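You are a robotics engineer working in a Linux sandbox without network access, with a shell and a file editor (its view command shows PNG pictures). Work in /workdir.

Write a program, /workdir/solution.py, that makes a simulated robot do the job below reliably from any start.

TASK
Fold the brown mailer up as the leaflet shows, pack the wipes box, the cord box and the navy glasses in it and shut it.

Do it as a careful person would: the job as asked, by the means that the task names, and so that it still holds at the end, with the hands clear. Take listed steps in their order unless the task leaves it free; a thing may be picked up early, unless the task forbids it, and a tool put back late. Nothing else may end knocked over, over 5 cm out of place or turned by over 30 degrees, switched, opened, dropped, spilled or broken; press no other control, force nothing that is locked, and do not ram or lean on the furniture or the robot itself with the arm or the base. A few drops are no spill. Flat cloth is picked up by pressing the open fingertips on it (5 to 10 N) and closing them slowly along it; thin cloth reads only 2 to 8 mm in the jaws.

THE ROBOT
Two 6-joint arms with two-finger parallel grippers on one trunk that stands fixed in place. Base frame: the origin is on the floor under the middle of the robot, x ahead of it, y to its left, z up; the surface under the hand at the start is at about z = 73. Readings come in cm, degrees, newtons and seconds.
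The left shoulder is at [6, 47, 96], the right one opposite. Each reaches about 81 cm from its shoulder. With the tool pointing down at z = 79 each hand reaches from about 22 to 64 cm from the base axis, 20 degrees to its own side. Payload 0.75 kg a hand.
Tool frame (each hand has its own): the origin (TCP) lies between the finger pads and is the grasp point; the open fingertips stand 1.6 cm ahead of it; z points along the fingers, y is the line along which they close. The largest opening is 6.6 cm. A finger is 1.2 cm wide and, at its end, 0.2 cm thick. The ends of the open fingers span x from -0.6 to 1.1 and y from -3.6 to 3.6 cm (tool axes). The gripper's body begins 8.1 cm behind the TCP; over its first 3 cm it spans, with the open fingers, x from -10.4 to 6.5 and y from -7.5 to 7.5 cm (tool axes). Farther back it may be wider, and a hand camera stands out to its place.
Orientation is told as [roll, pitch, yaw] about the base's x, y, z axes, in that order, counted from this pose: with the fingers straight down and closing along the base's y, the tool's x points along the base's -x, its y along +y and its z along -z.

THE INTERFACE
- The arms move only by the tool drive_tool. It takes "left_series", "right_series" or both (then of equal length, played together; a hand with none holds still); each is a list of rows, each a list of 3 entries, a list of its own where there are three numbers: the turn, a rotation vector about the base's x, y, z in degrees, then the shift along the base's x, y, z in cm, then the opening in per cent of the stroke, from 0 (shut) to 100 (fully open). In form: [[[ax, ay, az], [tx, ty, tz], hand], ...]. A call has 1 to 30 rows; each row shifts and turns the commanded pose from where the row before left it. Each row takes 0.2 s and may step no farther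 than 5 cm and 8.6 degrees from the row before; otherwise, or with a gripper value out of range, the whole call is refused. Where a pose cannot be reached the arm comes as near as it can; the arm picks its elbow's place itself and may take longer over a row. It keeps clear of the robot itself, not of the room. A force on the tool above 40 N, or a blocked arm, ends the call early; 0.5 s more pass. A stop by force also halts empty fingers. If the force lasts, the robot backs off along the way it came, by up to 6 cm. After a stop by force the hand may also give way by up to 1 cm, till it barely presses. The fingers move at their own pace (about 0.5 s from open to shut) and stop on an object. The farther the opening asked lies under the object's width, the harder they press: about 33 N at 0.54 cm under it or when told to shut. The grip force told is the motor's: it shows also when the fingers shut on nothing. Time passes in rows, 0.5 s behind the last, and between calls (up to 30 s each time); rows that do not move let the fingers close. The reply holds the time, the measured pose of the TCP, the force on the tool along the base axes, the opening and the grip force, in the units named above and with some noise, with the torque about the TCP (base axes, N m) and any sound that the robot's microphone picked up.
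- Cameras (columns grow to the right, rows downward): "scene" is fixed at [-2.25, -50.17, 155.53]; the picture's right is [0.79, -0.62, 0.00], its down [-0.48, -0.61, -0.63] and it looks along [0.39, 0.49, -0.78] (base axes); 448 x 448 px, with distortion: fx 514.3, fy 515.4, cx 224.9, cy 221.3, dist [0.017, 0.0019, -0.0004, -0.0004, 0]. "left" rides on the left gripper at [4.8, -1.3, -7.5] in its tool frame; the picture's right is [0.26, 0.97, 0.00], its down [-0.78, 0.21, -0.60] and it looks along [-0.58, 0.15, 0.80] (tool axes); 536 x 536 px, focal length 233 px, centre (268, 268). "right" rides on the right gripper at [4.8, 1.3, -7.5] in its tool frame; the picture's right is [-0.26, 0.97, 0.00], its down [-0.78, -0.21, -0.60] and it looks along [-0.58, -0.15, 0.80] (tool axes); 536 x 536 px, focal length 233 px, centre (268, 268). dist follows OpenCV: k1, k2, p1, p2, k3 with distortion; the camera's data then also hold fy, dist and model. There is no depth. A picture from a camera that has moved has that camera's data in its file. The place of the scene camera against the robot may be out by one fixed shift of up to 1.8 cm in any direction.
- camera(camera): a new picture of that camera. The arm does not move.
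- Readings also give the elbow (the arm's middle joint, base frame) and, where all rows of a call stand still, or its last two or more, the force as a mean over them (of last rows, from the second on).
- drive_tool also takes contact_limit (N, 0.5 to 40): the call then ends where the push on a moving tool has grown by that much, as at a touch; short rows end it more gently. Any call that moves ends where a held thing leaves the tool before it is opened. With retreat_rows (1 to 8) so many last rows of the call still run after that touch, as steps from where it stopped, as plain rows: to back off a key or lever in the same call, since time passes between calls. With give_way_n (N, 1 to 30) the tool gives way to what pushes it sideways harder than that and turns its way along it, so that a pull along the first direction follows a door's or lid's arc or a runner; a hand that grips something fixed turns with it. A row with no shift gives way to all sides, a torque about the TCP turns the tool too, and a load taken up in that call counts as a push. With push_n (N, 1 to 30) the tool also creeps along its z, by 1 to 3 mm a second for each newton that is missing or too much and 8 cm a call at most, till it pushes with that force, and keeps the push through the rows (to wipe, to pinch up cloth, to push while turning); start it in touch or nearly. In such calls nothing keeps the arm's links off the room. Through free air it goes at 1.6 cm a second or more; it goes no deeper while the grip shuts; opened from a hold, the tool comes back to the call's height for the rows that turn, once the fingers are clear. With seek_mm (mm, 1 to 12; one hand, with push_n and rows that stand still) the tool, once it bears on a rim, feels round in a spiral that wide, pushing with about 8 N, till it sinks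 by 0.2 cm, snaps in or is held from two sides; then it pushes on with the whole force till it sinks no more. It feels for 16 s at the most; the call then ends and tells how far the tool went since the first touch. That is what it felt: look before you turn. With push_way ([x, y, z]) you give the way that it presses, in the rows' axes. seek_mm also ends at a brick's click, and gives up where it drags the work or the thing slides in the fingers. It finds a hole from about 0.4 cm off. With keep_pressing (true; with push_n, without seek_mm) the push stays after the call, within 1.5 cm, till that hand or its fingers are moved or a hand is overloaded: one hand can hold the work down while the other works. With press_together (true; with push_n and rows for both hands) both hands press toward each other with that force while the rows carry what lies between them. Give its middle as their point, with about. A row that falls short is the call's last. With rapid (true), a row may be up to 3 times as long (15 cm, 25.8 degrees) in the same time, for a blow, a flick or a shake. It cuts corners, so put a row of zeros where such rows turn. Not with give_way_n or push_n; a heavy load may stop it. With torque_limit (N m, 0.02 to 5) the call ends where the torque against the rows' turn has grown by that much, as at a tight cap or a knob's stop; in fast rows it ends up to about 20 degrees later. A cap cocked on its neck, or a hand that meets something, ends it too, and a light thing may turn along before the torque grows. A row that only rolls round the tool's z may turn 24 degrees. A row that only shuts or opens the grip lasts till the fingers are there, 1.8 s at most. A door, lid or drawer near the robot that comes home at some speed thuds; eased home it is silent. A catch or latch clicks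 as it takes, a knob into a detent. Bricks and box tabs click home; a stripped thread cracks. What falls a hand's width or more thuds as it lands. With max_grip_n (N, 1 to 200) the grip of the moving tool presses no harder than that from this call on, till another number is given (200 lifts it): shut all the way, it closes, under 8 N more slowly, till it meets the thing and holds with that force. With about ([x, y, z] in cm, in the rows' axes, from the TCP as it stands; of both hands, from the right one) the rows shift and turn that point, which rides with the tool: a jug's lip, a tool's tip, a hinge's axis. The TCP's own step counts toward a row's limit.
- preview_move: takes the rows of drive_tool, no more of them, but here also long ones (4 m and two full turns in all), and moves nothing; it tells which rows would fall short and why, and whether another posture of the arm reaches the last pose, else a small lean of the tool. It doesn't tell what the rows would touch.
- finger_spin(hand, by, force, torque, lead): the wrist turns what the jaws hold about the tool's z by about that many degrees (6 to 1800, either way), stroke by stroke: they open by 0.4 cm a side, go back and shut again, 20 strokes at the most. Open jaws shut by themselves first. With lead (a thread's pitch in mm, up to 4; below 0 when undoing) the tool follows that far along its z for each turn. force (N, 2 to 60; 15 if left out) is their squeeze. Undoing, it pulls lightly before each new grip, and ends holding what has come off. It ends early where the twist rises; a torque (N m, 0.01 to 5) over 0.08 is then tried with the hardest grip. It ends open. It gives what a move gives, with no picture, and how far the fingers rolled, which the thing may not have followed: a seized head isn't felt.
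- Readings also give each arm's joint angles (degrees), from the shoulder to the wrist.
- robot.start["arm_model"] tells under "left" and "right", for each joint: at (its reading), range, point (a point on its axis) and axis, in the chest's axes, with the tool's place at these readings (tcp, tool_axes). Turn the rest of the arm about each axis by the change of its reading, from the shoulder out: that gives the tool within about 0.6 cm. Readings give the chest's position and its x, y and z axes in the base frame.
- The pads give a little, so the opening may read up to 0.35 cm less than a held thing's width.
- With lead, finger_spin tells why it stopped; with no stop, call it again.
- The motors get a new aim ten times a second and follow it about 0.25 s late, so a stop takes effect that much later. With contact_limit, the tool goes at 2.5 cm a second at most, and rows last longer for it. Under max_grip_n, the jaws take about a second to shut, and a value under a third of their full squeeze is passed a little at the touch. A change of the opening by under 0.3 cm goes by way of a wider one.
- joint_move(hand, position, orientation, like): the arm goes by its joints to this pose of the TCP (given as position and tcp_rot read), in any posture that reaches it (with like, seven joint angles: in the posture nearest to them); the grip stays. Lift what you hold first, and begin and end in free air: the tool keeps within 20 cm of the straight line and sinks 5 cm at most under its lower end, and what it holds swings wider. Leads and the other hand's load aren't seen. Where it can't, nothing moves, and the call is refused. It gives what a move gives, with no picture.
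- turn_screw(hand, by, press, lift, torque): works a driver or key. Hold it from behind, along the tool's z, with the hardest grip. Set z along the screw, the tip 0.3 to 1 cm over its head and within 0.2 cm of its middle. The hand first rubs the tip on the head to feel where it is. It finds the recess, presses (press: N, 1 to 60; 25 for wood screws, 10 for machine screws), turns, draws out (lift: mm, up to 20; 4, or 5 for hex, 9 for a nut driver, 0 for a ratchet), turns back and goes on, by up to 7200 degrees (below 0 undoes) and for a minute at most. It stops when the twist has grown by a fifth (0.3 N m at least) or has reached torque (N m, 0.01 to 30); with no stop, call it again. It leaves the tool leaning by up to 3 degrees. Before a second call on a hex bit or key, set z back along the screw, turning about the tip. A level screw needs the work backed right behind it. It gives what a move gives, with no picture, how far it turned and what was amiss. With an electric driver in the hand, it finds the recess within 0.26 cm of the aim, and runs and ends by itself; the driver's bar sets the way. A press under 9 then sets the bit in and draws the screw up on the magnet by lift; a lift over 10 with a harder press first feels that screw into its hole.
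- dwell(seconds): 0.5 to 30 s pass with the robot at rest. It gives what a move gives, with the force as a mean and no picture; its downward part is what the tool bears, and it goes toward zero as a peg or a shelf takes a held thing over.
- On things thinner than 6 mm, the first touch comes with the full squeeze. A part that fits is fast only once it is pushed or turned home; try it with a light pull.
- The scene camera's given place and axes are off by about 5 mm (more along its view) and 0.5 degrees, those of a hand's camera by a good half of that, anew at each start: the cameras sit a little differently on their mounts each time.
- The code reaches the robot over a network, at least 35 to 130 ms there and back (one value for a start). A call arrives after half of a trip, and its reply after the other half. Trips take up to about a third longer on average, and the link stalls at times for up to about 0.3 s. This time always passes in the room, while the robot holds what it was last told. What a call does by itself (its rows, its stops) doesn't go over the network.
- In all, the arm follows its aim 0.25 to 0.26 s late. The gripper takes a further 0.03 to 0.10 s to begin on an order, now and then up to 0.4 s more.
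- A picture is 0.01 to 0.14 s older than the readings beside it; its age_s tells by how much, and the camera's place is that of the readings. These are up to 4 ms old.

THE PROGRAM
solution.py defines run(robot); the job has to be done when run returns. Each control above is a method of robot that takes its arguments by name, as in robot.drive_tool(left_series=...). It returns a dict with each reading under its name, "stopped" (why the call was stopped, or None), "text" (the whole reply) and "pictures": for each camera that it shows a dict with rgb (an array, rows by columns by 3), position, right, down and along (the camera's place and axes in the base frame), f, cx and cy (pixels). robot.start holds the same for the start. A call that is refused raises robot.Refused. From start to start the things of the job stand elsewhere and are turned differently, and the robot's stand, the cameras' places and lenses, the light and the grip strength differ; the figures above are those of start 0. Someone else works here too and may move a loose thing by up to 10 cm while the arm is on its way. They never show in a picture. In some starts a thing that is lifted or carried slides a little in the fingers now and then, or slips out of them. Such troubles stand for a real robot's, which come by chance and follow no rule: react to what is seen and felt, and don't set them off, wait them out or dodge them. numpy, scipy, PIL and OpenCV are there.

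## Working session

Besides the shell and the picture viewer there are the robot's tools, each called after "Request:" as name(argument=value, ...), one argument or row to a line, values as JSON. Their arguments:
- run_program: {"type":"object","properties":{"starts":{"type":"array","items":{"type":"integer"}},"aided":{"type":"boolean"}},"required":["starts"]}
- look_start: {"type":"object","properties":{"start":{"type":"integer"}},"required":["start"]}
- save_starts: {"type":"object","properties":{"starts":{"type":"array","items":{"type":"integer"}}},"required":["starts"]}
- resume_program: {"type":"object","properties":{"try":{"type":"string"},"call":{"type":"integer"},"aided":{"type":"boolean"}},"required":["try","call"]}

Start 0 reads:
time_s: 0.0
left_position: [34.52, 7.09, 97.44]
left_tcp_rot: [1.2, 0.8, -0.2]
left_wrist_force: [-0.9, 0.4, 1.0]
left_ft_torque: [0.02, -0.03, 0.01]
left_opening: 6.59
left_finger_force: 0.0
left_joint angles: [54.4, 28.7, 0.0, 65.2, 0.0, 87.5, 54.1]
left_elbow: [17.4, 31.0, 119.5]
right_position: [46.26, -33.6, 100.81]
right_tcp_rot: [-0.4, 1.1, 0.1]
right_wrist_force: [0.6, 0.2, -0.7]
right_ft_torque: [-0.02, 0.03, -0.01]
right_opening: 6.59
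right_finger_force: 0.1
right_joint angles: [18.4, 13.9, 0.0, 81.6, 0.0, 85.7, 18.3]
right_elbow: [18.3, -42.89, 123.71]
chest position: [-0.01, 0.01, 95.99]
chest axes: [[1.0, 0.0, 0.0], [0.0, 1.0, 0.0], [0.0, 0.0, 1.0]]
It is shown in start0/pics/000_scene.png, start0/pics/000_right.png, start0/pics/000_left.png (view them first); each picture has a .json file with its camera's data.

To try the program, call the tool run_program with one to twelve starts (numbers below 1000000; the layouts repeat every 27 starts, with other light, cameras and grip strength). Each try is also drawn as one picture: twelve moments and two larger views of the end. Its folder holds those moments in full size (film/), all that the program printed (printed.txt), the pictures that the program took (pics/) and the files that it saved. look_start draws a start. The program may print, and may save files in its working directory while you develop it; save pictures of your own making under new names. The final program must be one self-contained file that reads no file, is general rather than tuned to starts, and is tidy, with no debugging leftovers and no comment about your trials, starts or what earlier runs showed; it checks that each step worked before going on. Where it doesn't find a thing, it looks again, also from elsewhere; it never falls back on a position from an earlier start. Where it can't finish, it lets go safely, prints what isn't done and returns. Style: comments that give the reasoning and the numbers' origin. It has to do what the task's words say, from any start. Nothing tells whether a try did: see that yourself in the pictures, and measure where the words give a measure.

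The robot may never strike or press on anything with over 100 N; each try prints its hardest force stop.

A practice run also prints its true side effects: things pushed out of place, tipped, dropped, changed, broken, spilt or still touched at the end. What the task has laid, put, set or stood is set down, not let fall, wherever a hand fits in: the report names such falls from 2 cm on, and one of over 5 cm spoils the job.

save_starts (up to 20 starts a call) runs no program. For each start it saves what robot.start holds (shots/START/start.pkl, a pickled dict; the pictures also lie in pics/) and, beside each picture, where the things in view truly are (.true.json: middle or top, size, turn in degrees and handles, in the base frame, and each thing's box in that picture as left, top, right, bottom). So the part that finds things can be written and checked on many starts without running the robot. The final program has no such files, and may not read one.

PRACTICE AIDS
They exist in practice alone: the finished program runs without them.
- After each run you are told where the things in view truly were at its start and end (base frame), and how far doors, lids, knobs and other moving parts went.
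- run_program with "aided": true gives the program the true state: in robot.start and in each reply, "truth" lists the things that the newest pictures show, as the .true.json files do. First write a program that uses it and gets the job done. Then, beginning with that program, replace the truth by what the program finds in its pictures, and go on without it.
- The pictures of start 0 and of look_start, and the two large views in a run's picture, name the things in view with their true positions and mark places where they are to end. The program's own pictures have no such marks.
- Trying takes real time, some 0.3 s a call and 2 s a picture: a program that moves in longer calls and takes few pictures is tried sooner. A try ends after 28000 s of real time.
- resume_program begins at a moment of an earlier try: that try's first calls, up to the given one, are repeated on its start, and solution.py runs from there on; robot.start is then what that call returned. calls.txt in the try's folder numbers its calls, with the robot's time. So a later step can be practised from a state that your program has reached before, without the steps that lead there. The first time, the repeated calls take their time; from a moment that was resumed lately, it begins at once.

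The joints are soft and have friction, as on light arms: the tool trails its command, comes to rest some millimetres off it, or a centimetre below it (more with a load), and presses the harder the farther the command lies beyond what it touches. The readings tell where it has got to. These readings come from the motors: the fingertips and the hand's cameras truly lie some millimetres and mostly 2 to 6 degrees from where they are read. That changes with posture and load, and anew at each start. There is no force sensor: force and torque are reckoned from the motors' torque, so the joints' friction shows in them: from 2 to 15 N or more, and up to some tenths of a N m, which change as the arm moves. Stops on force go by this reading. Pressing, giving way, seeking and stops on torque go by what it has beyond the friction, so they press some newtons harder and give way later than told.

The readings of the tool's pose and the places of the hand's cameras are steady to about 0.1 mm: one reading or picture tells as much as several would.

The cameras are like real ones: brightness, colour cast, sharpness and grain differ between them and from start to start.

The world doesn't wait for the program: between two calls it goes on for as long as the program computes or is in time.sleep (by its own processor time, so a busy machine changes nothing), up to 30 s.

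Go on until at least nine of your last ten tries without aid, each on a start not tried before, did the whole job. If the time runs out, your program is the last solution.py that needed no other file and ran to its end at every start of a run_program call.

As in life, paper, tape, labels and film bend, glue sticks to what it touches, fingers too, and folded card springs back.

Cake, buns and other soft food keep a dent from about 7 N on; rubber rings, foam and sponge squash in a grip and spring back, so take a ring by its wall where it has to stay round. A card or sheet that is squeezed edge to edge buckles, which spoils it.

```bash
cd /workdir; ls -laR . | head -50; cat start0/pics/*.json; nproc; free -g; python3 -V; pip list 2>/dev/null
```

```text
.:
total 16
drwxr-xr-x  4 agent agent 4096 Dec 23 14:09 .
drwxr-xr-x 22 root  root  4096 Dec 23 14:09 ..
drwxr-xr-x  2 agent agent 4096 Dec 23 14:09 pics
drwxr-xr-x  3 agent agent 4096 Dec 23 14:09 start0

./pics:
total 8
drwxr-xr-x 2 agent agent 4096 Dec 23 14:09 .
drwxr-xr-x 4 agent agent 4096 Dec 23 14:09 ..

./start0:
total 12
drwxr-xr-x 3 agent agent 4096 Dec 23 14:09 .
drwxr-xr-x 4 agent agent 4096 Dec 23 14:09 ..
drwxr-xr-x 2 agent agent 4096 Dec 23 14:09 pics

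./start0/pics:
total 1088
drwxr-xr-x 2 agent agent   4096 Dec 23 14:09 .
drwxr-xr-x 3 agent agent   4096 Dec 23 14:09 ..
-rw-r--r-- 1 agent agent    193 Jan  1  1970 000_left.json
-rw-r--r-- 1 agent agent 379051 Jan  1  1970 000_left.png
-rw-r--r-- 1 agent agent    197 Jan  1  1970 000_right.json
-rw-r--r-- 1 agent agent 400184 Jan  1  1970 000_right.png
-rw-r--r-- 1 agent agent    275 Jan  1  1970 000_scene.json
-rw-r--r-- 1 agent agent 307378 Jan  1  1970 000_scene.png
{"position": [29.75, 5.63, 104.96], "right": [-0.2517, 0.9676, 0.0222], "down": [0.785, 0.1907, 0.5894], "along": [0.566, 0.1657, -0.8076], "f": 233.1, "cx": 268.0, "cy": 268.0, "age_s": 0.029}{"position": [41.63, -32.24, 108.35], "right": [0.2549, 0.9669, -0.0119], "down": [0.787, -0.2002, 0.5835], "along": [0.5618, -0.1581, -0.812], "f": 233.1, "cx": 268.0, "cy": 268.0, "age_s": 0.047}{"position": [-2.25, -50.17, 155.53], "right": [0.7871, -0.6168, 0.0], "down": [-0.4797, -0.6121, -0.6286], "along": [0.3878, 0.4948, -0.7777], "f": 514.3, "cx": 224.9, "cy": 221.3, "fy": 515.4, "dist": [0.017, 0.0019, -0.0004, -0.0004, 0], "model": "radial", "age_s": 0.028}2
               total        used        free      shared  buff/cache   available
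Mem:               3           0           3           0           0           3
Swap:              0           0           0
Python 3.13.15
```

View /workdir/start0/pics/000_scene.png

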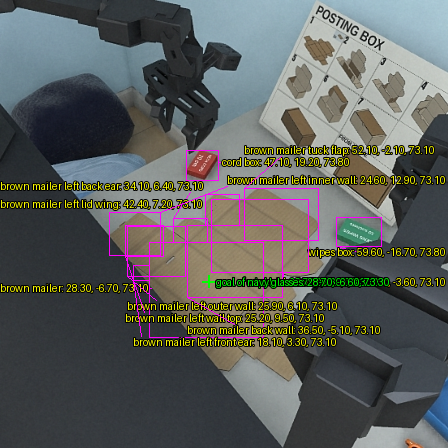

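View /workdir/start0/pics/000_right.png

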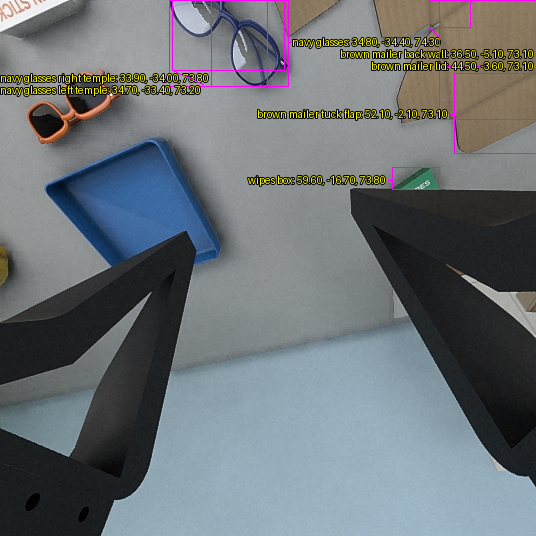

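View /workdir/start0/pics/000_left.png

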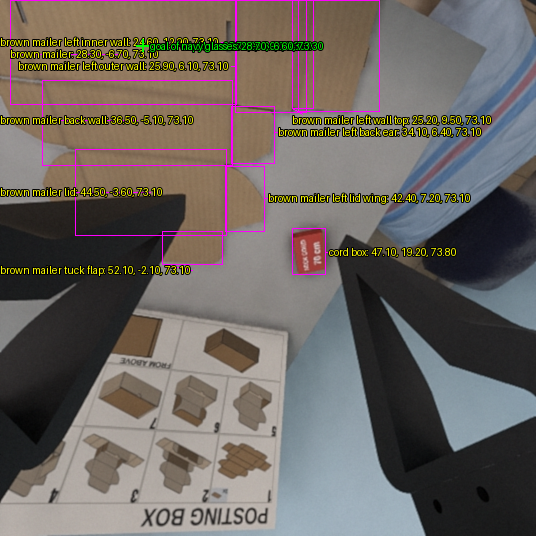

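Request:
save_starts(
  starts=[0,1,2,3,4,5,6,7,8,9,10,11,12,13],
)

```text
shots/0: start.pkl, pics/000_scene.true.json, pics/000_right.true.json, pics/000_left.true.json
shots/1: start.pkl, pics/000_scene.true.json, pics/000_right.true.json, pics/000_left.true.json
shots/2: start.pkl, pics/000_scene.true.json, pics/000_right.true.json, pics/000_left.true.json
shots/3: start.pkl, pics/000_scene.true.json, pics/000_right.true.json, pics/000_left.true.json
shots/4: start.pkl, pics/000_scene.true.json, pics/000_right.true.json, pics/000_left.true.json
shots/5: start.pkl, pics/000_scene.true.json, pics/000_right.true.json, pics/000_left.true.json
shots/6: start.pkl, pics/000_scene.true.json, pics/000_right.true.json, pics/000_left.true.json
shots/7: start.pkl, pics/000_scene.true.json, pics/000_right.true.json, pics/000_left.true.json
shots/8: start.pkl, pics/000_scene.true.json, pics/000_right.true.json, pics/000_left.true.json
shots/9: start.pkl, pics/000_scene.true.json, pics/000_right.true.json, pics/000_left.true.json
shots/10: start.pkl, pics/000_scene.true.json, pics/000_right.true.json, pics/000_left.true.json
shots/11: start.pkl, pics/000_scene.true.json, pics/000_right.true.json, pics/000_left.true.json
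shots/12: start.pkl, pics/000_scene.true.json, pics/000_right.true.json, pics/000_left.true.json
shots/13: start.pkl, pics/000_scene.true.json, pics/000_right.true.json, pics/000_left.true.json
```

```bash
cd /workdir; ls -R shots/0; cat shots/0/pics/000_scene.true.json; echo; python3 -c "
import pickle
d=pickle.load(open('shots/0/start.pkl','rb'))
for k,v in d.items():
    if k=='pictures':
        for c,p in v.items(): print(c,{a:(b if a!='rgb' else b.shape) for a,b in p.items()})
    else: print(k,v)
"
```

```text
shots/0:
pics
start.pkl

shots/0/pics:
000_left.json
000_left.png
000_left.true.json
000_right.json
000_right.png
000_right.true.json
000_scene.json
000_scene.png
000_scene.true.json
{"time_s": 0.0, "things": [{"name": "brown mailer", "centre": [28.3, -6.7, 73.1], "size": [19.6, 10.3, 0.3], "yaw": -79.0, "tilt": 0, "foot_top_z": [73.0, 73.3], "box": [149, 242, 263, 337]}, {"name": "wipes box", "centre": [59.6, -16.7, 73.8], "size": [7.5, 5.0, 1.6], "yaw": 110.0, "tilt": 0, "foot_top_z": [73.0, 74.6], "box": [336, 217, 381, 246]}, {"name": "brown mailer inside", "top": [28.7, -6.6, 73.3], "size": [15.2, 7.6], "yaw": -79.0}, {"name": "cord box", "centre": [47.1, 19.2, 73.8], "size": [7.0, 4.5, 1.6], "yaw": -152.0, "tilt": 0, "foot_top_z": [73.0, 74.6], "box": [186, 150, 218, 180]}, {"name": "navy glasses", "centre": [34.8, -34.4, 74.3], "size": [13.7, 4.7, 1.6], "yaw": 35.0, "tilt": 5, "foot_top_z": [72.9, 75.7]}, {"name": "brown mailer left back ear", "centre": [34.1, 6.4, 73.1], "handles": [[33.4, 8.0, 73.1]], "moves": "turns", "axis": [0.98, 0.19, 0.0], "pivot": [34.8, 4.2, 73.1], "now": 0.0, "shut_open": [90.0, 0.0], "box": [173, 218, 207, 242]}, {"name": "brown mailer left lid wing", "centre": [42.4, 7.2, 73.1], "handles": [[42.9, 9.7, 73.1]], "moves":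 "turns", "axis": [0.98, 0.19, 0.0], "pivot": [42.7, 5.0, 73.1], "now": 0.0, "shut_open": [90.0, 0.0], "box": [205, 194, 239, 225]}, {"name": "brown mailer left outer wall", "centre": [25.9, 6.1, 73.1], "moves": "turns", "axis": [0.98, 0.19, 0.0], "pivot": [26.5, 3.0, 73.1], "now": -0.0, "shut_open": [90.0, 0.0], "box": [127, 226, 185, 276]}, {"name": "brown mailer left wall top", "centre": [25.2, 9.5, 73.1], "moves": "turns", "axis": [0.98, 0.19, 0.0], "pivot": [25.3, 9.2, 73.1], "now": -0.0, "shut_open": [90.0, 0.0], "box": [125, 225, 163, 256]}, {"name": "brown mailer left inner wall", "centre": [24.6, 12.9, 73.1], "handles": [[24.1, 15.2, 73.1]], "moves": "turns", "axis": [0.98, 0.19, 0.0], "pivot": [25.2, 9.9, 73.1], "now": -0.0, "shut_open": [90.0, 0.0], "box": [109, 212, 160, 255]}, {"name": "brown mailer back wall", "centre": [36.5, -5.1, 73.1], "moves": "turns", "axis": [0.19, -0.98, 0.0], "pivot": [33.4, -5.7, 73.1], "now": -0.0, "shut_open": [90.0, 0.0], "box": [187, 225, 282, 297]}, {"name": "brown mailer lid", "centre": [44.5, -3.6, 73.1], "moves": "turns", "axis": [0.19, -0.98, 0.0], "pivot": [39.6, -4.5, 73.1], "now": -0.0, "shut_open": [90.0, 0.0], "box": [211, 199, 308, 272]}, {"name": "navy glasses right temple", "centre": [33.9, -34.0, 73.8], "moves": "turns", "axis": [0.58, -0.82, -0.04], "pivot": [28.5, -37.1, 74.4], "now": 87.6, "shut_open": [88.0, 0.0]}, {"name": "brown mailer left front ear", "centre": [18.1, 3.3, 73.1], "handles": [[18.2, 5.1, 73.1]], "moves": "turns", "axis": [0.98, 0.19, 0.0], "pivot": [18.3, 1.1, 73.1], "now": -0.0, "shut_open": [90.0, 0.0], "box": [133, 265, 149, 280]}, {"name": "navy glasses left temple", "centre": [34.7, -33.4, 73.2], "moves": "turns", "axis": [-0.58, 0.82, 0.04], "pivot": [39.4, -29.4, 73.2], "now": 85.0,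 "shut_open": [85.0, 0.0]}, {"name": "brown mailer tuck flap", "centre": [52.1, -2.1, 73.1], "handles": [[54.1, -1.7, 73.1]], "moves": "turns", "axis": [0.19, -0.98, 0.0], "pivot": [49.3, -2.6, 73.1], "now": -0.0, "shut_open": [90.0, 0.0], "box": [244, 188, 318, 240]}]}
stopped None
text time_s: 0.0
left_position: [34.52, 7.09, 97.44]
left_tcp_rot: [1.2, 0.8, -0.2]
left_wrist_force: [-0.9, 0.4, 1.0]
left_ft_torque: [0.02, -0.03, 0.01]
left_opening: 6.59
left_finger_force: 0.0
left_joint angles: [54.4, 28.7, 0.0, 65.2, 0.0, 87.5, 54.1]
left_elbow: [17.4, 31.0, 119.5]
right_position: [46.26, -33.6, 100.81]
right_tcp_rot: [-0.4, 1.1, 0.1]
right_wrist_force: [0.6, 0.2, -0.7]
right_ft_torque: [-0.02, 0.03, -0.01]
right_opening: 6.59
right_finger_force: 0.1
right_joint angles: [18.4, 13.9, 0.0, 81.6, 0.0, 85.7, 18.3]
right_elbow: [18.3, -42.89, 123.71]
chest position: [-0.01, 0.01, 95.99]
chest axes: [[1.0, 0.0, 0.0], [0.0, 1.0, 0.0], [0.0, 0.0, 1.0]]
time_s 0.0
left_position [34.52, 7.09, 97.44]
left_tcp_rot [1.2, 0.8, -0.2]
left_wrist_force [-0.9, 0.4, 1.0]
left_ft_torque [0.02, -0.03, 0.01]
left_opening 6.59
left_finger_force 0.0
left_joint angles [54.4, 28.7, 0.0, 65.2, 0.0, 87.5, 54.1]
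left_elbow [17.4, 31.0, 119.5]
right_position [46.26, -33.6, 100.81]
right_tcp_rot [-0.4, 1.1, 0.1]
right_wrist_force [0.6, 0.2, -0.7]
right_ft_torque [-0.02, 0.03, -0.01]
right_opening 6.59
right_finger_force 0.1
right_joint angles [18.4, 13.9, 0.0, 81.6, 0.0, 85.7, 18.3]
right_elbow [18.3, -42.89, 123.71]
chest position [-0.01, 0.01, 95.99]
chest axes [[1.0, 0.0, 0.0], [0.0, 1.0, 0.0], [0.0, 0.0, 1.0]]
scene {'position': array([ -2.25, -50.17, 155.53]), 'right': array([ 0.7871, -0.6168,  0.    ]), 'down': array([-0.4797, -0.6121, -0.6286]), 'along': array([ 0.3878,  0.4948, -0.7777]), 'f': 514.3, 'cx': 224.9, 'cy': 221.3, 'fy': 515.4, 'dist': array([ 0.017 ,  0.0019, -0.0004, -0.0004,  0.    ]), 'model': 'radial', 'age_s': 0.028, 'rgb': (448, 448, 3)}
right {'position': array([ 41.63, -32.24, 108.35]), 'right': array([ 0.2549,  0.9669, -0.0119]), 'down': array([ 0.787 , -0.2002,  0.5835]), 'along': array([ 0.5618, -0.1581, -0.812 ]), 'f': 233.1, 'cx': 268.0, 'cy': 268.0, 'age_s': 0.047, 'rgb': (536, 536, 3)}
left {'position': array([ 29.75,   5.63, 104.96]), 'right': array([-0.2517,  0.9676,  0.0222]), 'down': array([0.785 , 0.1907, 0.5894]), 'along': array([ 0.566 ,  0.1657, -0.8076]), 'f': 233.1, 'cx': 268.0, 'cy': 268.0, 'age_s': 0.029, 'rgb': (536, 536, 3)}
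arm_model {'left': {'at': [54.43, 28.69, 0.0, 65.23, 0.04, 87.54, 54.15], 'range': [[-175.0, 175.0], [-104.0, 70.0], [0.0, 0.0], [2.0, 178.0], [-175.0, 175.0], [-105.0, 126.0], [-175.0, 175.0]], 'point': [[6.0, 47.0, -4.8], [6.0, 47.0, 0.0], [6.0, 47.0, 0.0], [17.41, 31.04, 23.46], [29.02, 14.81, 22.09], [34.82, 6.69, 21.41], [34.66, 6.9, 10.94]], 'axis': [[0.0, 0.0, -1.0], [0.8134, 0.5816, 0.0], [0.0, 0.0, 0.0], [0.8134, 0.5816, 0.0], [-0.5803, 0.8115, 0.0683], [0.8134, 0.5817, -0.0007], [0.0153, -0.0203, 0.9997]], 'slides': [False, False, False, False, False, False, False], 'tcp': [34.52, 7.1, 1.44], 'tool_axes': [[-0.9999, 0.004, 0.0146], [0.0043, 0.9998, 0.0202], [-0.0146, 0.0203, -0.9997]]}, 'right': {'at': [18.41, 13.91, 0.0, 81.63, -0.01, 85.67, 18.29], 'range': [[-175.0, 175.0], [-104.0, 70.0], [0.0, 0.0], [2.0, 178.0], [-175.0, 175.0], [-105.0, 126.0], [-175.0, 175.0]], 'point': [[6.0, -47.0, -4.81], [6.0, -47.0, 0.0], [6.0, -47.0, 0.0], [18.33, -42.9, 27.69], [37.21, -36.61, 25.76], [46.66, -33.46, 24.79], [46.45, -33.54, 14.32]], 'axis': [[0.0, 0.0, 1.0], [-0.3159, 0.9488, 0.0], [0.0, 0.0, 0.0], [-0.3159, 0.9488, 0.0], [0.9444, 0.3144, -0.0966], [-0.3159, 0.9488, -0.0002], [-0.0199, -0.0069, -0.9998]], 'slides': [False, False, False, False, False, False, False], 'tcp': [46.27, -33.6, 4.82], 'tool_axes': [[-0.9998, -0.0013, 0.0192], [-0.0014, 1.0, -0.0069], [-0.0191, -0.0069, -0.9998]]}}
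```

Request:
save_starts(
  starts=[14,15,16,17,18,19,20,21,22,23,24,25,26],
)

```text
shots/14: start.pkl, pics/000_scene.true.json, pics/000_right.true.json, pics/000_left.true.json
shots/15: start.pkl, pics/000_scene.true.json, pics/000_right.true.json, pics/000_left.true.json
shots/16: start.pkl, pics/000_scene.true.json, pics/000_right.true.json, pics/000_left.true.json
shots/17: start.pkl, pics/000_scene.true.json, pics/000_right.true.json, pics/000_left.true.json
shots/18: start.pkl, pics/000_scene.true.json, pics/000_right.true.json, pics/000_left.true.json
shots/19: start.pkl, pics/000_scene.true.json, pics/000_right.true.json, pics/000_left.true.json
shots/20: start.pkl, pics/000_scene.true.json, pics/000_right.true.json, pics/000_left.true.json
shots/21: start.pkl, pics/000_scene.true.json, pics/000_right.true.json, pics/000_left.true.json
shots/22: start.pkl, pics/000_scene.true.json, pics/000_right.true.json, pics/000_left.true.json
shots/23: start.pkl, pics/000_scene.true.json, pics/000_right.true.json, pics/000_left.true.json
shots/24: start.pkl, pics/000_scene.true.json, pics/000_right.true.json, pics/000_left.true.json
shots/25: start.pkl, pics/000_scene.true.json, pics/000_right.true.json, pics/000_left.true.json
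shots/26: start.pkl, pics/000_scene.true.json, pics/000_right.true.json, pics/000_left.true.json
```

```bash
cd /workdir; mkdir -p dev out; cat > dev/summ.py <<'E'
import json,glob,pickle,sys
import numpy as np
from PIL import Image
def things(s):
    T={}
    for f in glob.glob(f'shots/{s}/pics/*.true.json'):
        for t in json.load(open(f))['things']:
            T.setdefault(t['name'],t)
    return T
if __name__=='__main__':
    for s in range(27):
        T=things(s)
        d=pickle.load(open(f'shots/{s}/start.pkl','rb'))
        print(s,d['left_position'],d['right_position'],d['chest position'],d['pictures']['scene']['position'], d['arm_model']['left']['point'][1])
        for n,t in T.items():
            if 'moves' not in t: print('   ',n,t.get('centre',t.get('top')),t.get('size'),t.get('yaw'),t.get('tilt'),t.get('foot_top_z'))
    for n,t in things(0).items(): print(t)
    ims=[pickle.load(open(f'shots/{s}/start.pkl','rb'))['pictures']['scene']['rgb'] for s in range(27)]
    for k in range(3):
        Image.fromarray(np.vstack([np.hstack(ims[k*9+i*3:k*9+i*3+3]) for i in range(3)])).save(f'out/sc{k}.png')
E
python3 dev/summ.py
```

```text
0 [34.52, 7.09, 97.44] [46.26, -33.6, 100.81] [-0.01, 0.01, 95.99] [ -2.25 -50.17 155.53] [6.0, 47.0, 0.0]
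    brown mailer [28.3, -6.7, 73.1] [19.6, 10.3, 0.3] -79.0 0 [73.0, 73.3]
    wipes box [59.6, -16.7, 73.8] [7.5, 5.0, 1.6] 110.0 0 [73.0, 74.6]
    brown mailer inside [28.7, -6.6, 73.3] [15.2, 7.6] -79.0 None None
    cord box [47.1, 19.2, 73.8] [7.0, 4.5, 1.6] -152.0 0 [73.0, 74.6]
    navy glasses [34.8, -34.4, 74.3] [13.7, 4.7, 1.6] 35.0 5 [72.9, 75.7]
1 [32.0, 15.09, 101.57] [38.83, -15.06, 96.62] [-0.01, 0.0, 96.0] [ 18.34  71.44 133.96] [6.0, 47.0, 0.0]
    brown mailer [31.5, 7.3, 73.1] [19.6, 10.3, 0.3] -117.0 0 [73.0, 73.3]
    wipes box [56.3, -20.2, 73.8] [7.5, 5.0, 1.6] 22.0 0 [73.0, 74.6]
    brown mailer inside [31.9, 7.1, 73.3] [15.2, 7.6] -117.0 None None
    cord box [53.8, 30.1, 73.8] [7.0, 4.5, 1.6] 8.0 0 [73.0, 74.6]
    navy glasses [35.1, -21.1, 74.3] [13.7, 4.7, 1.6] -18.0 5 [72.9, 75.7]
2 [37.92, 17.52, 97.88] [32.68, -13.19, 103.64] [-0.0, -0.0, 95.99] [ -66.5  -115.89  232.71] [6.0, 47.0, 0.0]
    brown mailer [30.1, 3.9, 73.1] [19.6, 10.3, 0.3] -81.0 0 [73.0, 73.3]
    wipes box [48.2, -18.4, 73.8] [7.5, 5.0, 1.6] -102.0 0 [73.0, 74.6]
    brown mailer inside [30.5, 4.0, 73.3] [15.2, 7.6] -81.0 None None
    cord box [51.4, 30.1, 73.8] [7.0, 4.5, 1.6] -49.0 0 [73.0, 74.6]
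    navy glasses [32.1, -28.5, 74.3] [13.7, 4.7, 1.6] 28.0 5 [72.9, 75.7]
3 [28.72, -1.34, 93.08] [30.17, -37.23, 100.4] [-0.0, -0.01, 96.01] [ 21.66 -80.28 134.58] [6.0, 47.0, 0.0]
    brown mailer [27.5, -12.6, 73.1] [19.6, 10.3, 0.3] -57.0 0 [73.0, 73.3]
    wipes box [51.7, -40.2, 73.8] [7.5, 5.0, 1.6] -166.0 0 [73.0, 74.6]
    brown mailer inside [27.8, -12.4, 73.3] [15.2, 7.6] -57.0 None None
    navy glasses [34.6, -40.8, 74.3] [13.7, 4.7, 1.6] -25.0 5 [72.9, 75.7]
4 [34.68, 6.41, 102.65] [33.4, -32.65, 99.44] [-0.02, 0.02, 95.99] [ 20.75  65.38 133.58] [6.0, 47.0, 0.0]
    brown mailer [37.3, -12.8, 73.1] [19.6, 10.3, 0.3] -51.0 0 [73.0, 73.3]
    wipes box [60.6, -25.8, 73.8] [7.5, 5.0, 1.6] 96.0 0 [73.0, 74.6]
    brown mailer inside [37.6, -12.6, 73.3] [15.2, 7.6] -51.0 None None
    cord box [60.7, 23.6, 73.8] [7.0, 4.5, 1.6] -169.0 0 [73.0, 74.6]
    navy glasses [37.2, -36.1, 74.3] [13.7, 4.7, 1.6] 5.0 5 [72.9, 75.7]
5 [34.22, 8.53, 97.02] [45.84, -29.03, 97.66] [0.01, 0.01, 96.0] [ 39.64  69.81 131.64] [6.0, 47.0, 0.0]
    brown mailer [33.8, 1.3, 73.1] [19.6, 10.3, 0.3] -87.0 0 [73.0, 73.3]
    wipes box [56.7, -19.9, 73.8] [7.5, 5.0, 1.6] 136.0 0 [73.0, 74.6]
    brown mailer inside [34.2, 1.4, 73.3] [15.2, 7.6] -87.0 None None
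    cord box [57.9, 21.3, 73.8] [7.0, 4.5, 1.6] 0.0 0 [73.0, 74.6]
    navy glasses [33.9, -26.8, 74.3] [13.7, 4.7, 1.6] -11.0 5 [72.9, 75.7]
    orange sunglasses [39.6, -44.9, 73.9] [13.7, 3.6, 2.4] -87.0 5 [72.1, 75.6]
6 [39.23, 14.14, 96.46] [32.33, -14.11, 100.3] [0.02, -0.01, 95.99] [ 24.08  62.92 145.91] [6.0, 47.0, 0.0]
    brown mailer [33.1, 7.9, 73.1] [19.6, 10.3, 0.3] -111.0 0 [73.0, 73.3]
    wipes box [52.9, -18.6, 73.8] [7.5, 5.0, 1.6] 24.0 0 [73.0, 74.6]
    brown mailer inside [33.5, 7.7, 73.3] [15.2, 7.6] -111.0 None None
    cord box [54.8, 22.9, 73.8] [7.0, 4.5, 1.6] 107.0 0 [73.0, 74.6]
    navy glasses [29.0, -20.0, 74.3] [13.7, 4.7, 1.6] 15.0 5 [72.9, 75.7]
7 [33.51, 11.28, 101.76] [43.16, -25.49, 99.9] [-0.0, -0.0, 96.0] [ 12.1  -73.19 134.43] [6.0, 47.0, 0.0]
    brown mailer [36.9, 0.6, 73.1] [19.6, 10.3, 0.3] -86.0 0 [73.0, 73.3]
    wipes box [55.8, -18.5, 73.8] [7.5, 5.0, 1.6] 157.0 0 [73.0, 74.6]
    brown mailer inside [37.3, 0.6, 73.3] [15.2, 7.6] -86.0 None None
    cord box [47.9, 25.5, 73.8] [7.0, 4.5, 1.6] 55.0 0 [73.0, 74.6]
    navy glasses [28.9, -30.7, 74.3] [13.7, 4.7, 1.6] 6.0 5 [72.9, 75.7]
8 [34.61, 6.72, 96.62] [37.52, -18.2, 98.18] [-0.01, -0.01, 96.01] [  2.93  90.61 155.06] [6.0, 47.0, 0.0]
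    brown mailer [30.4, -3.4, 73.1] [19.6, 10.3, 0.3] -73.0 0 [73.0, 73.3]
    wipes box [55.4, -19.9, 73.8] [7.5, 5.0, 1.6] 40.0 0 [73.0, 74.6]
    brown mailer inside [30.7, -3.3, 73.3] [15.2, 7.6] -73.0 None None
    cord box [46.8, 27.8, 73.8] [7.0, 4.5, 1.6] 165.0 0 [73.0, 74.6]
    navy glasses [40.0, -29.7, 74.3] [13.7, 4.7, 1.6] 19.0 5 [72.9, 75.7]
9 [33.88, 24.49, 101.76] [43.87, -73.89, 91.94] [-0.01, -0.0, 96.0] [ -13.56 -114.12  230.45] [6.0, 47.0, 0.0]
    brown mailer [33.6, 11.9, 73.1] [19.6, 10.3, 0.3] -87.0 0 [73.0, 73.3]
    wipes box [62.7, -22.3, 73.8] [7.5, 5.0, 1.6] 90.0 0 [73.0, 74.6]
    brown mailer inside [34.0, 11.9, 73.3] [15.2, 7.6] -87.0 None None
    cord box [46.2, 36.0, 73.8] [7.0, 4.5, 1.6] -56.0 0 [73.0, 74.6]
    navy glasses [46.8, -15.2, 74.3] [13.7, 4.7, 1.6] 19.0 5 [72.9, 75.7]
    strap tin [31.3, -46.5, 74.0] [4.4, 4.4, 2.0] -90.0 0 [73.0, 75.0]
10 [31.35, 16.49, 104.05] [33.63, -10.46, 97.33] [-0.02, 0.01, 96.02] [ 24.12  99.47 152.61] [6.0, 47.0, 0.0]
    brown mailer [36.7, 7.7, 73.1] [19.6, 10.3, 0.3] -77.0 0 [73.0, 73.3]
    wipes box [51.0, -13.2, 73.8] [7.5, 5.0, 1.6] -22.0 0 [73.0, 74.6]
    brown mailer inside [37.1, 7.8, 73.3] [15.2, 7.6] -77.0 None None
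    cord box [57.3, 25.1, 73.8] [7.0, 4.5, 1.6] -134.0 0 [73.0, 74.6]
    navy glasses [36.4, -24.9, 74.3] [13.7, 4.7, 1.6] -1.0 5 [72.9, 75.7]
11 [35.21, 2.31, 96.91] [36.85, -36.24, 96.95] [-0.01, -0.01, 95.99] [ 15.33 -61.07 154.09] [6.0, 47.0, 0.0]
    brown mailer [33.2, -4.8, 73.1] [19.6, 10.3, 0.3] -96.0 0 [73.0, 73.3]
    wipes box [50.6, -30.5, 73.8] [7.5, 5.0, 1.6] 26.0 0 [73.0, 74.6]
    brown mailer inside [33.6, -4.8, 73.3] [15.2, 7.6] -96.0 None None
    cord box [65.1, 10.6, 73.8] [7.0, 4.5, 1.6] 89.0 0 [73.0, 74.6]
    navy glasses [34.5, -35.0, 74.3] [13.7, 4.7, 1.6] 31.0 5 [72.9, 75.7]
    sun stick [31.3, -51.5, 74.2] [8.5, 3.2, 2.4] -94.0 0 [73.0, 75.4]
12 [28.51, 4.95, 105.35] [36.43, -20.42, 101.77] [-0.02, -0.02, 96.01] [  1.1   94.8  152.48] [6.0, 47.0, 0.0]
    brown mailer [35.4, 0.9, 73.1] [19.6, 10.3, 0.3] -66.0 0 [73.0, 73.3]
    wipes box [52.1, -28.9, 73.8] [7.5, 5.0, 1.6] -30.0 0 [73.0, 74.6]
    brown mailer inside [35.7, 1.0, 73.3] [15.2, 7.6] -66.0 None None
    cord box [53.8, 25.6, 73.8] [7.0, 4.5, 1.6] 99.0 0 [73.0, 74.6]
    navy glasses [31.9, -32.9, 74.3] [13.7, 4.7, 1.6] 4.0 5 [72.9, 75.7]
13 [28.17, 6.46, 104.64] [35.3, -22.15, 98.77] [-0.01, 0.01, 96.0] [ 21.99  53.66 146.54] [6.0, 47.0, 0.0]
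    brown mailer [30.9, -3.3, 73.1] [19.6, 10.3, 0.3] -117.0 0 [73.0, 73.3]
    wipes box [65.9, -27.4, 73.8] [7.5, 5.0, 1.6] -81.0 0 [73.0, 74.6]
    brown mailer inside [31.3, -3.4, 73.3] [15.2, 7.6] -117.0 None None
    cord box [54.0, 20.9, 73.8] [7.0, 4.5, 1.6] -30.0 0 [73.0, 74.6]
    navy glasses [44.1, -34.1, 74.3] [13.7, 4.7, 1.6] -17.0 5 [72.9, 75.7]
14 [34.24, 8.47, 103.27] [36.92, -19.52, 102.69] [0.0, -0.0, 96.01] [ 14.18  91.67 166.86] [6.0, 47.0, 0.0]
    brown mailer [31.8, 2.4, 73.1] [19.6, 10.3, 0.3] -88.0 0 [73.0, 73.3]
    wipes box [54.3, -18.6, 73.8] [7.5, 5.0, 1.6] -115.0 0 [73.0, 74.6]
    brown mailer inside [32.2, 2.4, 73.3] [15.2, 7.6] -88.0 None None
    cord box [45.7, 23.5, 73.8] [7.0, 4.5, 1.6] 151.0 0 [73.0, 74.6]
    navy glasses [41.8, -28.7, 74.3] [13.7, 4.7, 1.6] -3.0 5 [72.9, 75.7]
15 [27.91, 7.63, 105.46] [34.91, -22.96, 104.04] [0.02, -0.0, 96.0] [ 19.38  68.6  139.05] [6.0, 47.0, 0.0]
    brown mailer [30.5, -0.8, 73.1] [19.6, 10.3, 0.3] -71.0 0 [73.0, 73.3]
    wipes box [46.9, -26.3, 73.8] [7.5, 5.0, 1.6] -153.0 0 [73.0, 74.6]
    brown mailer inside [30.9, -0.6, 73.3] [15.2, 7.6] -71.0 None None
    cord box [59.2, 26.7, 73.8] [7.0, 4.5, 1.6] -87.0 0 [73.0, 74.6]
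    navy glasses [29.9, -26.5, 74.3] [13.7, 4.7, 1.6] -26.0 5 [72.9, 75.7]
16 [32.49, 14.05, 106.06] [33.46, -11.11, 104.07] [-0.0, 0.01, 95.99] [  8.54  81.77 175.41] [6.0, 47.0, 0.0]
    brown mailer [31.2, 5.3, 73.1] [19.6, 10.3, 0.3] -98.0 0 [73.0, 73.3]
    wipes box [52.5, -21.2, 73.8] [7.5, 5.0, 1.6] -75.0 0 [73.0, 74.6]
    brown mailer inside [31.6, 5.3, 73.3] [15.2, 7.6] -98.0 None None
    cord box [50.0, 30.8, 73.8] [7.0, 4.5, 1.6] -130.0 0 [73.0, 74.6]
    navy glasses [30.5, -26.8, 74.3] [13.7, 4.7, 1.6] -22.0 5 [72.9, 75.7]
17 [34.0, 9.46, 101.31] [35.14, -22.61, 106.12] [0.01, 0.01, 95.99] [ 22.25   5.14 170.48] [6.0, 47.0, 0.0]
    brown mailer [23.3, 1.8, 73.1] [19.6, 10.3, 0.3] -82.0 0 [73.0, 73.3]
    wipes box [43.7, -27.0, 73.8] [7.5, 5.0, 1.6] 149.0 0 [73.0, 74.6]
    brown mailer inside [23.7, 1.9, 73.3] [15.2, 7.6] -82.0 None None
    cord box [48.7, 18.2, 73.8] [7.0, 4.5, 1.6] -164.0 0 [73.0, 74.6]
    navy glasses [28.1, -29.1, 74.3] [13.7, 4.7, 1.6] 24.0 5 [72.9, 75.7]
18 [34.71, 6.35, 97.5] [39.54, -25.36, 102.06] [-0.0, 0.0, 95.98] [ 11.61  64.22 136.28] [6.0, 47.0, 0.0]
    brown mailer [30.8, -4.6, 73.1] [19.6, 10.3, 0.3] -65.0 0 [73.0, 73.3]
    wipes box [56.8, -35.0, 73.8] [7.5, 5.0, 1.6] -42.0 0 [73.0, 74.6]
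    brown mailer inside [31.1, -4.5, 73.3] [15.2, 7.6] -65.0 None None
    cord box [58.6, 22.0, 73.8] [7.0, 4.5, 1.6] 28.0 0 [73.0, 74.6]
    navy glasses [40.5, -37.5, 74.3] [13.7, 4.7, 1.6] -15.0 5 [72.9, 75.7]
19 [34.02, 9.61, 102.05] [31.88, -15.29, 101.04] [0.01, 0.0, 96.0] [ 27.81  64.7  144.99] [6.0, 47.0, 0.0]
    brown mailer [36.2, 0.2, 73.1] [19.6, 10.3, 0.3] -59.0 0 [73.0, 73.3]
    wipes box [62.2, -20.8, 73.8] [7.5, 5.0, 1.6] -98.0 0 [73.0, 74.6]
    brown mailer inside [36.5, 0.4, 73.3] [15.2, 7.6] -59.0 None None
    cord box [53.9, 32.4, 73.8] [7.0, 4.5, 1.6] -155.0 0 [73.0, 74.6]
    navy glasses [40.0, -29.0, 74.3] [13.7, 4.7, 1.6] 27.0 5 [72.9, 75.7]
20 [37.35, 18.58, 95.99] [32.17, -14.5, 99.64] [0.01, 0.02, 95.99] [ 34.22  55.49 156.71] [6.0, 47.0, 0.0]
    brown mailer [32.7, 4.1, 73.1] [19.6, 10.3, 0.3] -59.0 0 [73.0, 73.3]
    wipes box [56.0, -20.4, 73.8] [7.5, 5.0, 1.6] 2.0 0 [73.0, 74.6]
    brown mailer inside [33.0, 4.3, 73.3] [15.2, 7.6] -59.0 None None
    cord box [47.3, 30.8, 73.8] [7.0, 4.5, 1.6] -144.0 0 [73.0, 74.6]
    navy glasses [31.4, -23.0, 74.3] [13.7, 4.7, 1.6] 32.0 5 [72.9, 75.7]
21 [34.09, 9.21, 100.84] [39.72, -20.84, 97.04] [0.0, 0.02, 95.99] [-28.47 -82.46 222.49] [6.0, 47.0, 0.0]
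    brown mailer [27.1, -0.9, 73.1] [19.6, 10.3, 0.3] -107.0 0 [73.0, 73.3]
    wipes box [54.3, -26.0, 73.8] [7.5, 5.0, 1.6] -55.0 0 [73.0, 74.6]
    brown mailer inside [27.5, -1.0, 73.3] [15.2, 7.6] -107.0 None None
    cord box [54.0, 27.2, 73.8] [7.0, 4.5, 1.6] 122.0 0 [73.0, 74.6]
    navy glasses [31.2, -33.4, 74.3] [13.7, 4.7, 1.6] 30.0 5 [72.9, 75.7]
22 [32.89, 12.99, 99.03] [36.71, -19.82, 97.23] [-0.01, 0.02, 96.01] [ 14.61  67.14 137.4 ] [6.0, 47.0, 0.0]
    brown mailer [32.2, 3.0, 73.1] [19.6, 10.3, 0.3] -88.0 0 [73.0, 73.3]
    wipes box [45.3, -19.0, 73.8] [7.5, 5.0, 1.6] 71.0 0 [73.0, 74.6]
    brown mailer inside [32.6, 3.0, 73.3] [15.2, 7.6] -88.0 None None
    cord box [54.5, 27.9, 73.8] [7.0, 4.5, 1.6] 144.0 0 [73.0, 74.6]
    navy glasses [37.5, -29.1, 74.3] [13.7, 4.7, 1.6] -8.0 5 [72.9, 75.7]
23 [33.09, 12.44, 101.55] [32.58, -13.63, 103.28] [-0.01, -0.0, 96.02] [-44.87 -81.21 203.25] [6.0, 47.0, 0.0]
    brown mailer [35.5, 4.5, 73.1] [19.6, 10.3, 0.3] -64.0 0 [73.0, 73.3]
    wipes box [56.5, -26.2, 73.8] [7.5, 5.0, 1.6] 91.0 0 [73.0, 74.6]
    brown mailer inside [35.8, 4.7, 73.3] [15.2, 7.6] -64.0 None None
    cord box [58.7, 28.7, 73.8] [7.0, 4.5, 1.6] 92.0 0 [73.0, 74.6]
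    navy glasses [29.5, -22.6, 74.3] [13.7, 4.7, 1.6] -26.0 5 [72.9, 75.7]
24 [37.9, 17.52, 97.59] [32.12, -14.64, 102.11] [-0.02, -0.0, 96.01] [ 15.45  61.51 147.79] [6.0, 47.0, 0.0]
    brown mailer [24.7, 6.8, 73.1] [19.6, 10.3, 0.3] -90.0 0 [73.0, 73.3]
    wipes box [51.3, -16.0, 73.8] [7.5, 5.0, 1.6] 146.0 0 [73.0, 74.6]
    brown mailer inside [25.1, 6.8, 73.3] [15.2, 7.6] -90.0 None None
    cord box [42.2, 28.0, 73.8] [7.0, 4.5, 1.6] -29.0 0 [73.0, 74.6]
    navy glasses [37.7, -18.1, 74.3] [13.7, 4.7, 1.6] 19.0 5 [72.9, 75.7]
25 [40.23, 10.71, 96.37] [31.79, -15.5, 103.23] [0.01, -0.01, 95.99] [-15.66 106.78 197.12] [6.0, 47.0, 0.0]
    brown mailer [26.0, 4.2, 73.1] [19.6, 10.3, 0.3] -114.0 0 [73.0, 73.3]
    wipes box [47.3, -28.1, 73.8] [7.5, 5.0, 1.6] 171.0 0 [73.0, 74.6]
    brown mailer inside [26.4, 4.1, 73.3] [15.2, 7.6] -114.0 None None
    cord box [53.1, 21.9, 73.8] [7.0, 4.5, 1.6] -31.0 0 [73.0, 74.6]
    navy glasses [31.2, -30.2, 74.3] [13.7, 4.7, 1.6] 1.0 5 [72.9, 75.7]
26 [28.92, 0.65, 106.22] [49.03, -34.6, 96.12] [0.02, 0.01, 95.98] [-10.51 -71.04 180.92] [6.0, 47.0, 0.0]
    brown mailer [33.1, -8.8, 73.1] [19.6, 10.3, 0.3] -95.0 0 [73.0, 73.3]
    wipes box [58.1, -27.2, 73.8] [7.5, 5.0, 1.6] -100.0 0 [73.0, 74.6]
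    brown mailer inside [33.5, -8.8, 73.3] [15.2, 7.6] -95.0 None None
    cord box [51.7, 14.1, 73.8] [7.0, 4.5, 1.6] 41.0 0 [73.0, 74.6]
    navy glasses [41.6, -34.7, 74.3] [13.7, 4.7, 1.6] 26.0 5 [72.9, 75.7]
    blue tray [49.5, -55.0, 74.7] [18.0, 18.0, 3.5] -90.0 0 [73.0, 76.5]
    orange sunglasses [34.6, -54.9, 73.9] [13.7, 3.6, 2.4] -87.0 5 [72.1, 75.6]
{'name': 'brown mailer', 'centre': [28.3, -6.7, 73.1], 'size': [19.6, 10.3, 0.3], 'yaw': -79.0, 'tilt': 0, 'foot_top_z': [73.0, 73.3], 'box': [149, 242, 263, 337]}
{'name': 'wipes box', 'centre': [59.6, -16.7, 73.8], 'size': [7.5, 5.0, 1.6], 'yaw': 110.0, 'tilt': 0, 'foot_top_z': [73.0, 74.6], 'box': [336, 217, 381, 246]}
{'name': 'brown mailer inside', 'top': [28.7, -6.6, 73.3], 'size': [15.2, 7.6], 'yaw': -79.0}
{'name': 'cord box', 'centre': [47.1, 19.2, 73.8], 'size': [7.0, 4.5, 1.6], 'yaw': -152.0, 'tilt': 0, 'foot_top_z': [73.0, 74.6], 'box': [186, 150, 218, 180]}
{'name': 'navy glasses', 'centre': [34.8, -34.4, 74.3], 'size': [13.7, 4.7, 1.6], 'yaw': 35.0, 'tilt': 5, 'foot_top_z': [72.9, 75.7]}
{'name': 'brown mailer left back ear', 'centre': [34.1, 6.4, 73.1], 'handles': [[33.4, 8.0, 73.1]], 'moves': 'turns', 'axis': [0.98, 0.19, 0.0], 'pivot': [34.8, 4.2, 73.1], 'now': 0.0, 'shut_open': [90.0, 0.0], 'box': [173, 218, 207, 242]}
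{'name': 'brown mailer left lid wing', 'centre': [42.4, 7.2, 73.1], 'handles': [[42.9, 9.7, 73.1]], 'moves': 'turns', 'axis': [0.98, 0.19, 0.0], 'pivot': [42.7, 5.0, 73.1], 'now': 0.0, 'shut_open': [90.0, 0.0], 'box': [205, 194, 239, 225]}
{'name': 'brown mailer left outer wall', 'centre': [25.9, 6.1, 73.1], 'moves': 'turns', 'axis': [0.98, 0.19, 0.0], 'pivot': [26.5, 3.0, 73.1], 'now': -0.0, 'shut_open': [90.0, 0.0], 'box': [127, 226, 185, 276]}
{'name': 'brown mailer left wall top', 'centre': [25.2, 9.5, 73.1], 'moves': 'turns', 'axis': [0.98, 0.19, 0.0], 'pivot': [25.3, 9.2, 73.1], 'now': -0.0, 'shut_open': [90.0, 0.0], 'box': [125, 225, 163, 256]}
{'name': 'brown mailer left inner wall', 'centre': [24.6, 12.9, 73.1], 'handles': [[24.1, 15.2, 73.1]], 'moves': 'turns', 'axis': [0.98, 0.19, 0.0], 'pivot': [25.2, 9.9, 73.1], 'now': -0.0, 'shut_open': [90.0, 0.0], 'box': [109, 212, 160, 255]}
{'name': 'brown mailer back wall', 'centre': [36.5, -5.1, 73.1], 'moves': 'turns', 'axis': [0.19, -0.98, 0.0], 'pivot': [33.4, -5.7, 73.1], 'now': -0.0, 'shut_open': [90.0, 0.0], 'box': [187, 225, 282, 297]}
{'name': 'brown mailer lid', 'centre': [44.5, -3.6, 73.1], 'moves': 'turns', 'axis': [0.19, -0.98, 0.0], 'pivot': [39.6, -4.5, 73.1], 'now': -0.0, 'shut_open': [90.0, 0.0], 'box': [211, 199, 308, 272]}
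{'name': 'navy glasses right temple', 'centre': [33.9, -34.0, 73.8], 'moves': 'turns', 'axis': [0.58, -0.82, -0.04], 'pivot': [28.5, -37.1, 74.4], 'now': 87.6, 'shut_open': [88.0, 0.0]}
{'name': 'brown mailer left front ear', 'centre': [18.1, 3.3, 73.1], 'handles': [[18.2, 5.1, 73.1]], 'moves': 'turns', 'axis': [0.98, 0.19, 0.0], 'pivot': [18.3, 1.1, 73.1], 'now': -0.0, 'shut_open': [90.0, 0.0], 'box': [133, 265, 149, 280]}
{'name': 'navy glasses left temple', 'centre': [34.7, -33.4, 73.2], 'moves': 'turns', 'axis': [-0.58, 0.82, 0.04], 'pivot': [39.4, -29.4, 73.2], 'now': 85.0, 'shut_open': [85.0, 0.0]}
{'name': 'brown mailer tuck flap', 'centre': [52.1, -2.1, 73.1], 'handles': [[54.1, -1.7, 73.1]], 'moves': 'turns', 'axis': [0.19, -0.98, 0.0], 'pivot': [49.3, -2.6, 73.1], 'now': -0.0, 'shut_open': [90.0, 0.0], 'box': [244, 188, 318, 240]}
```

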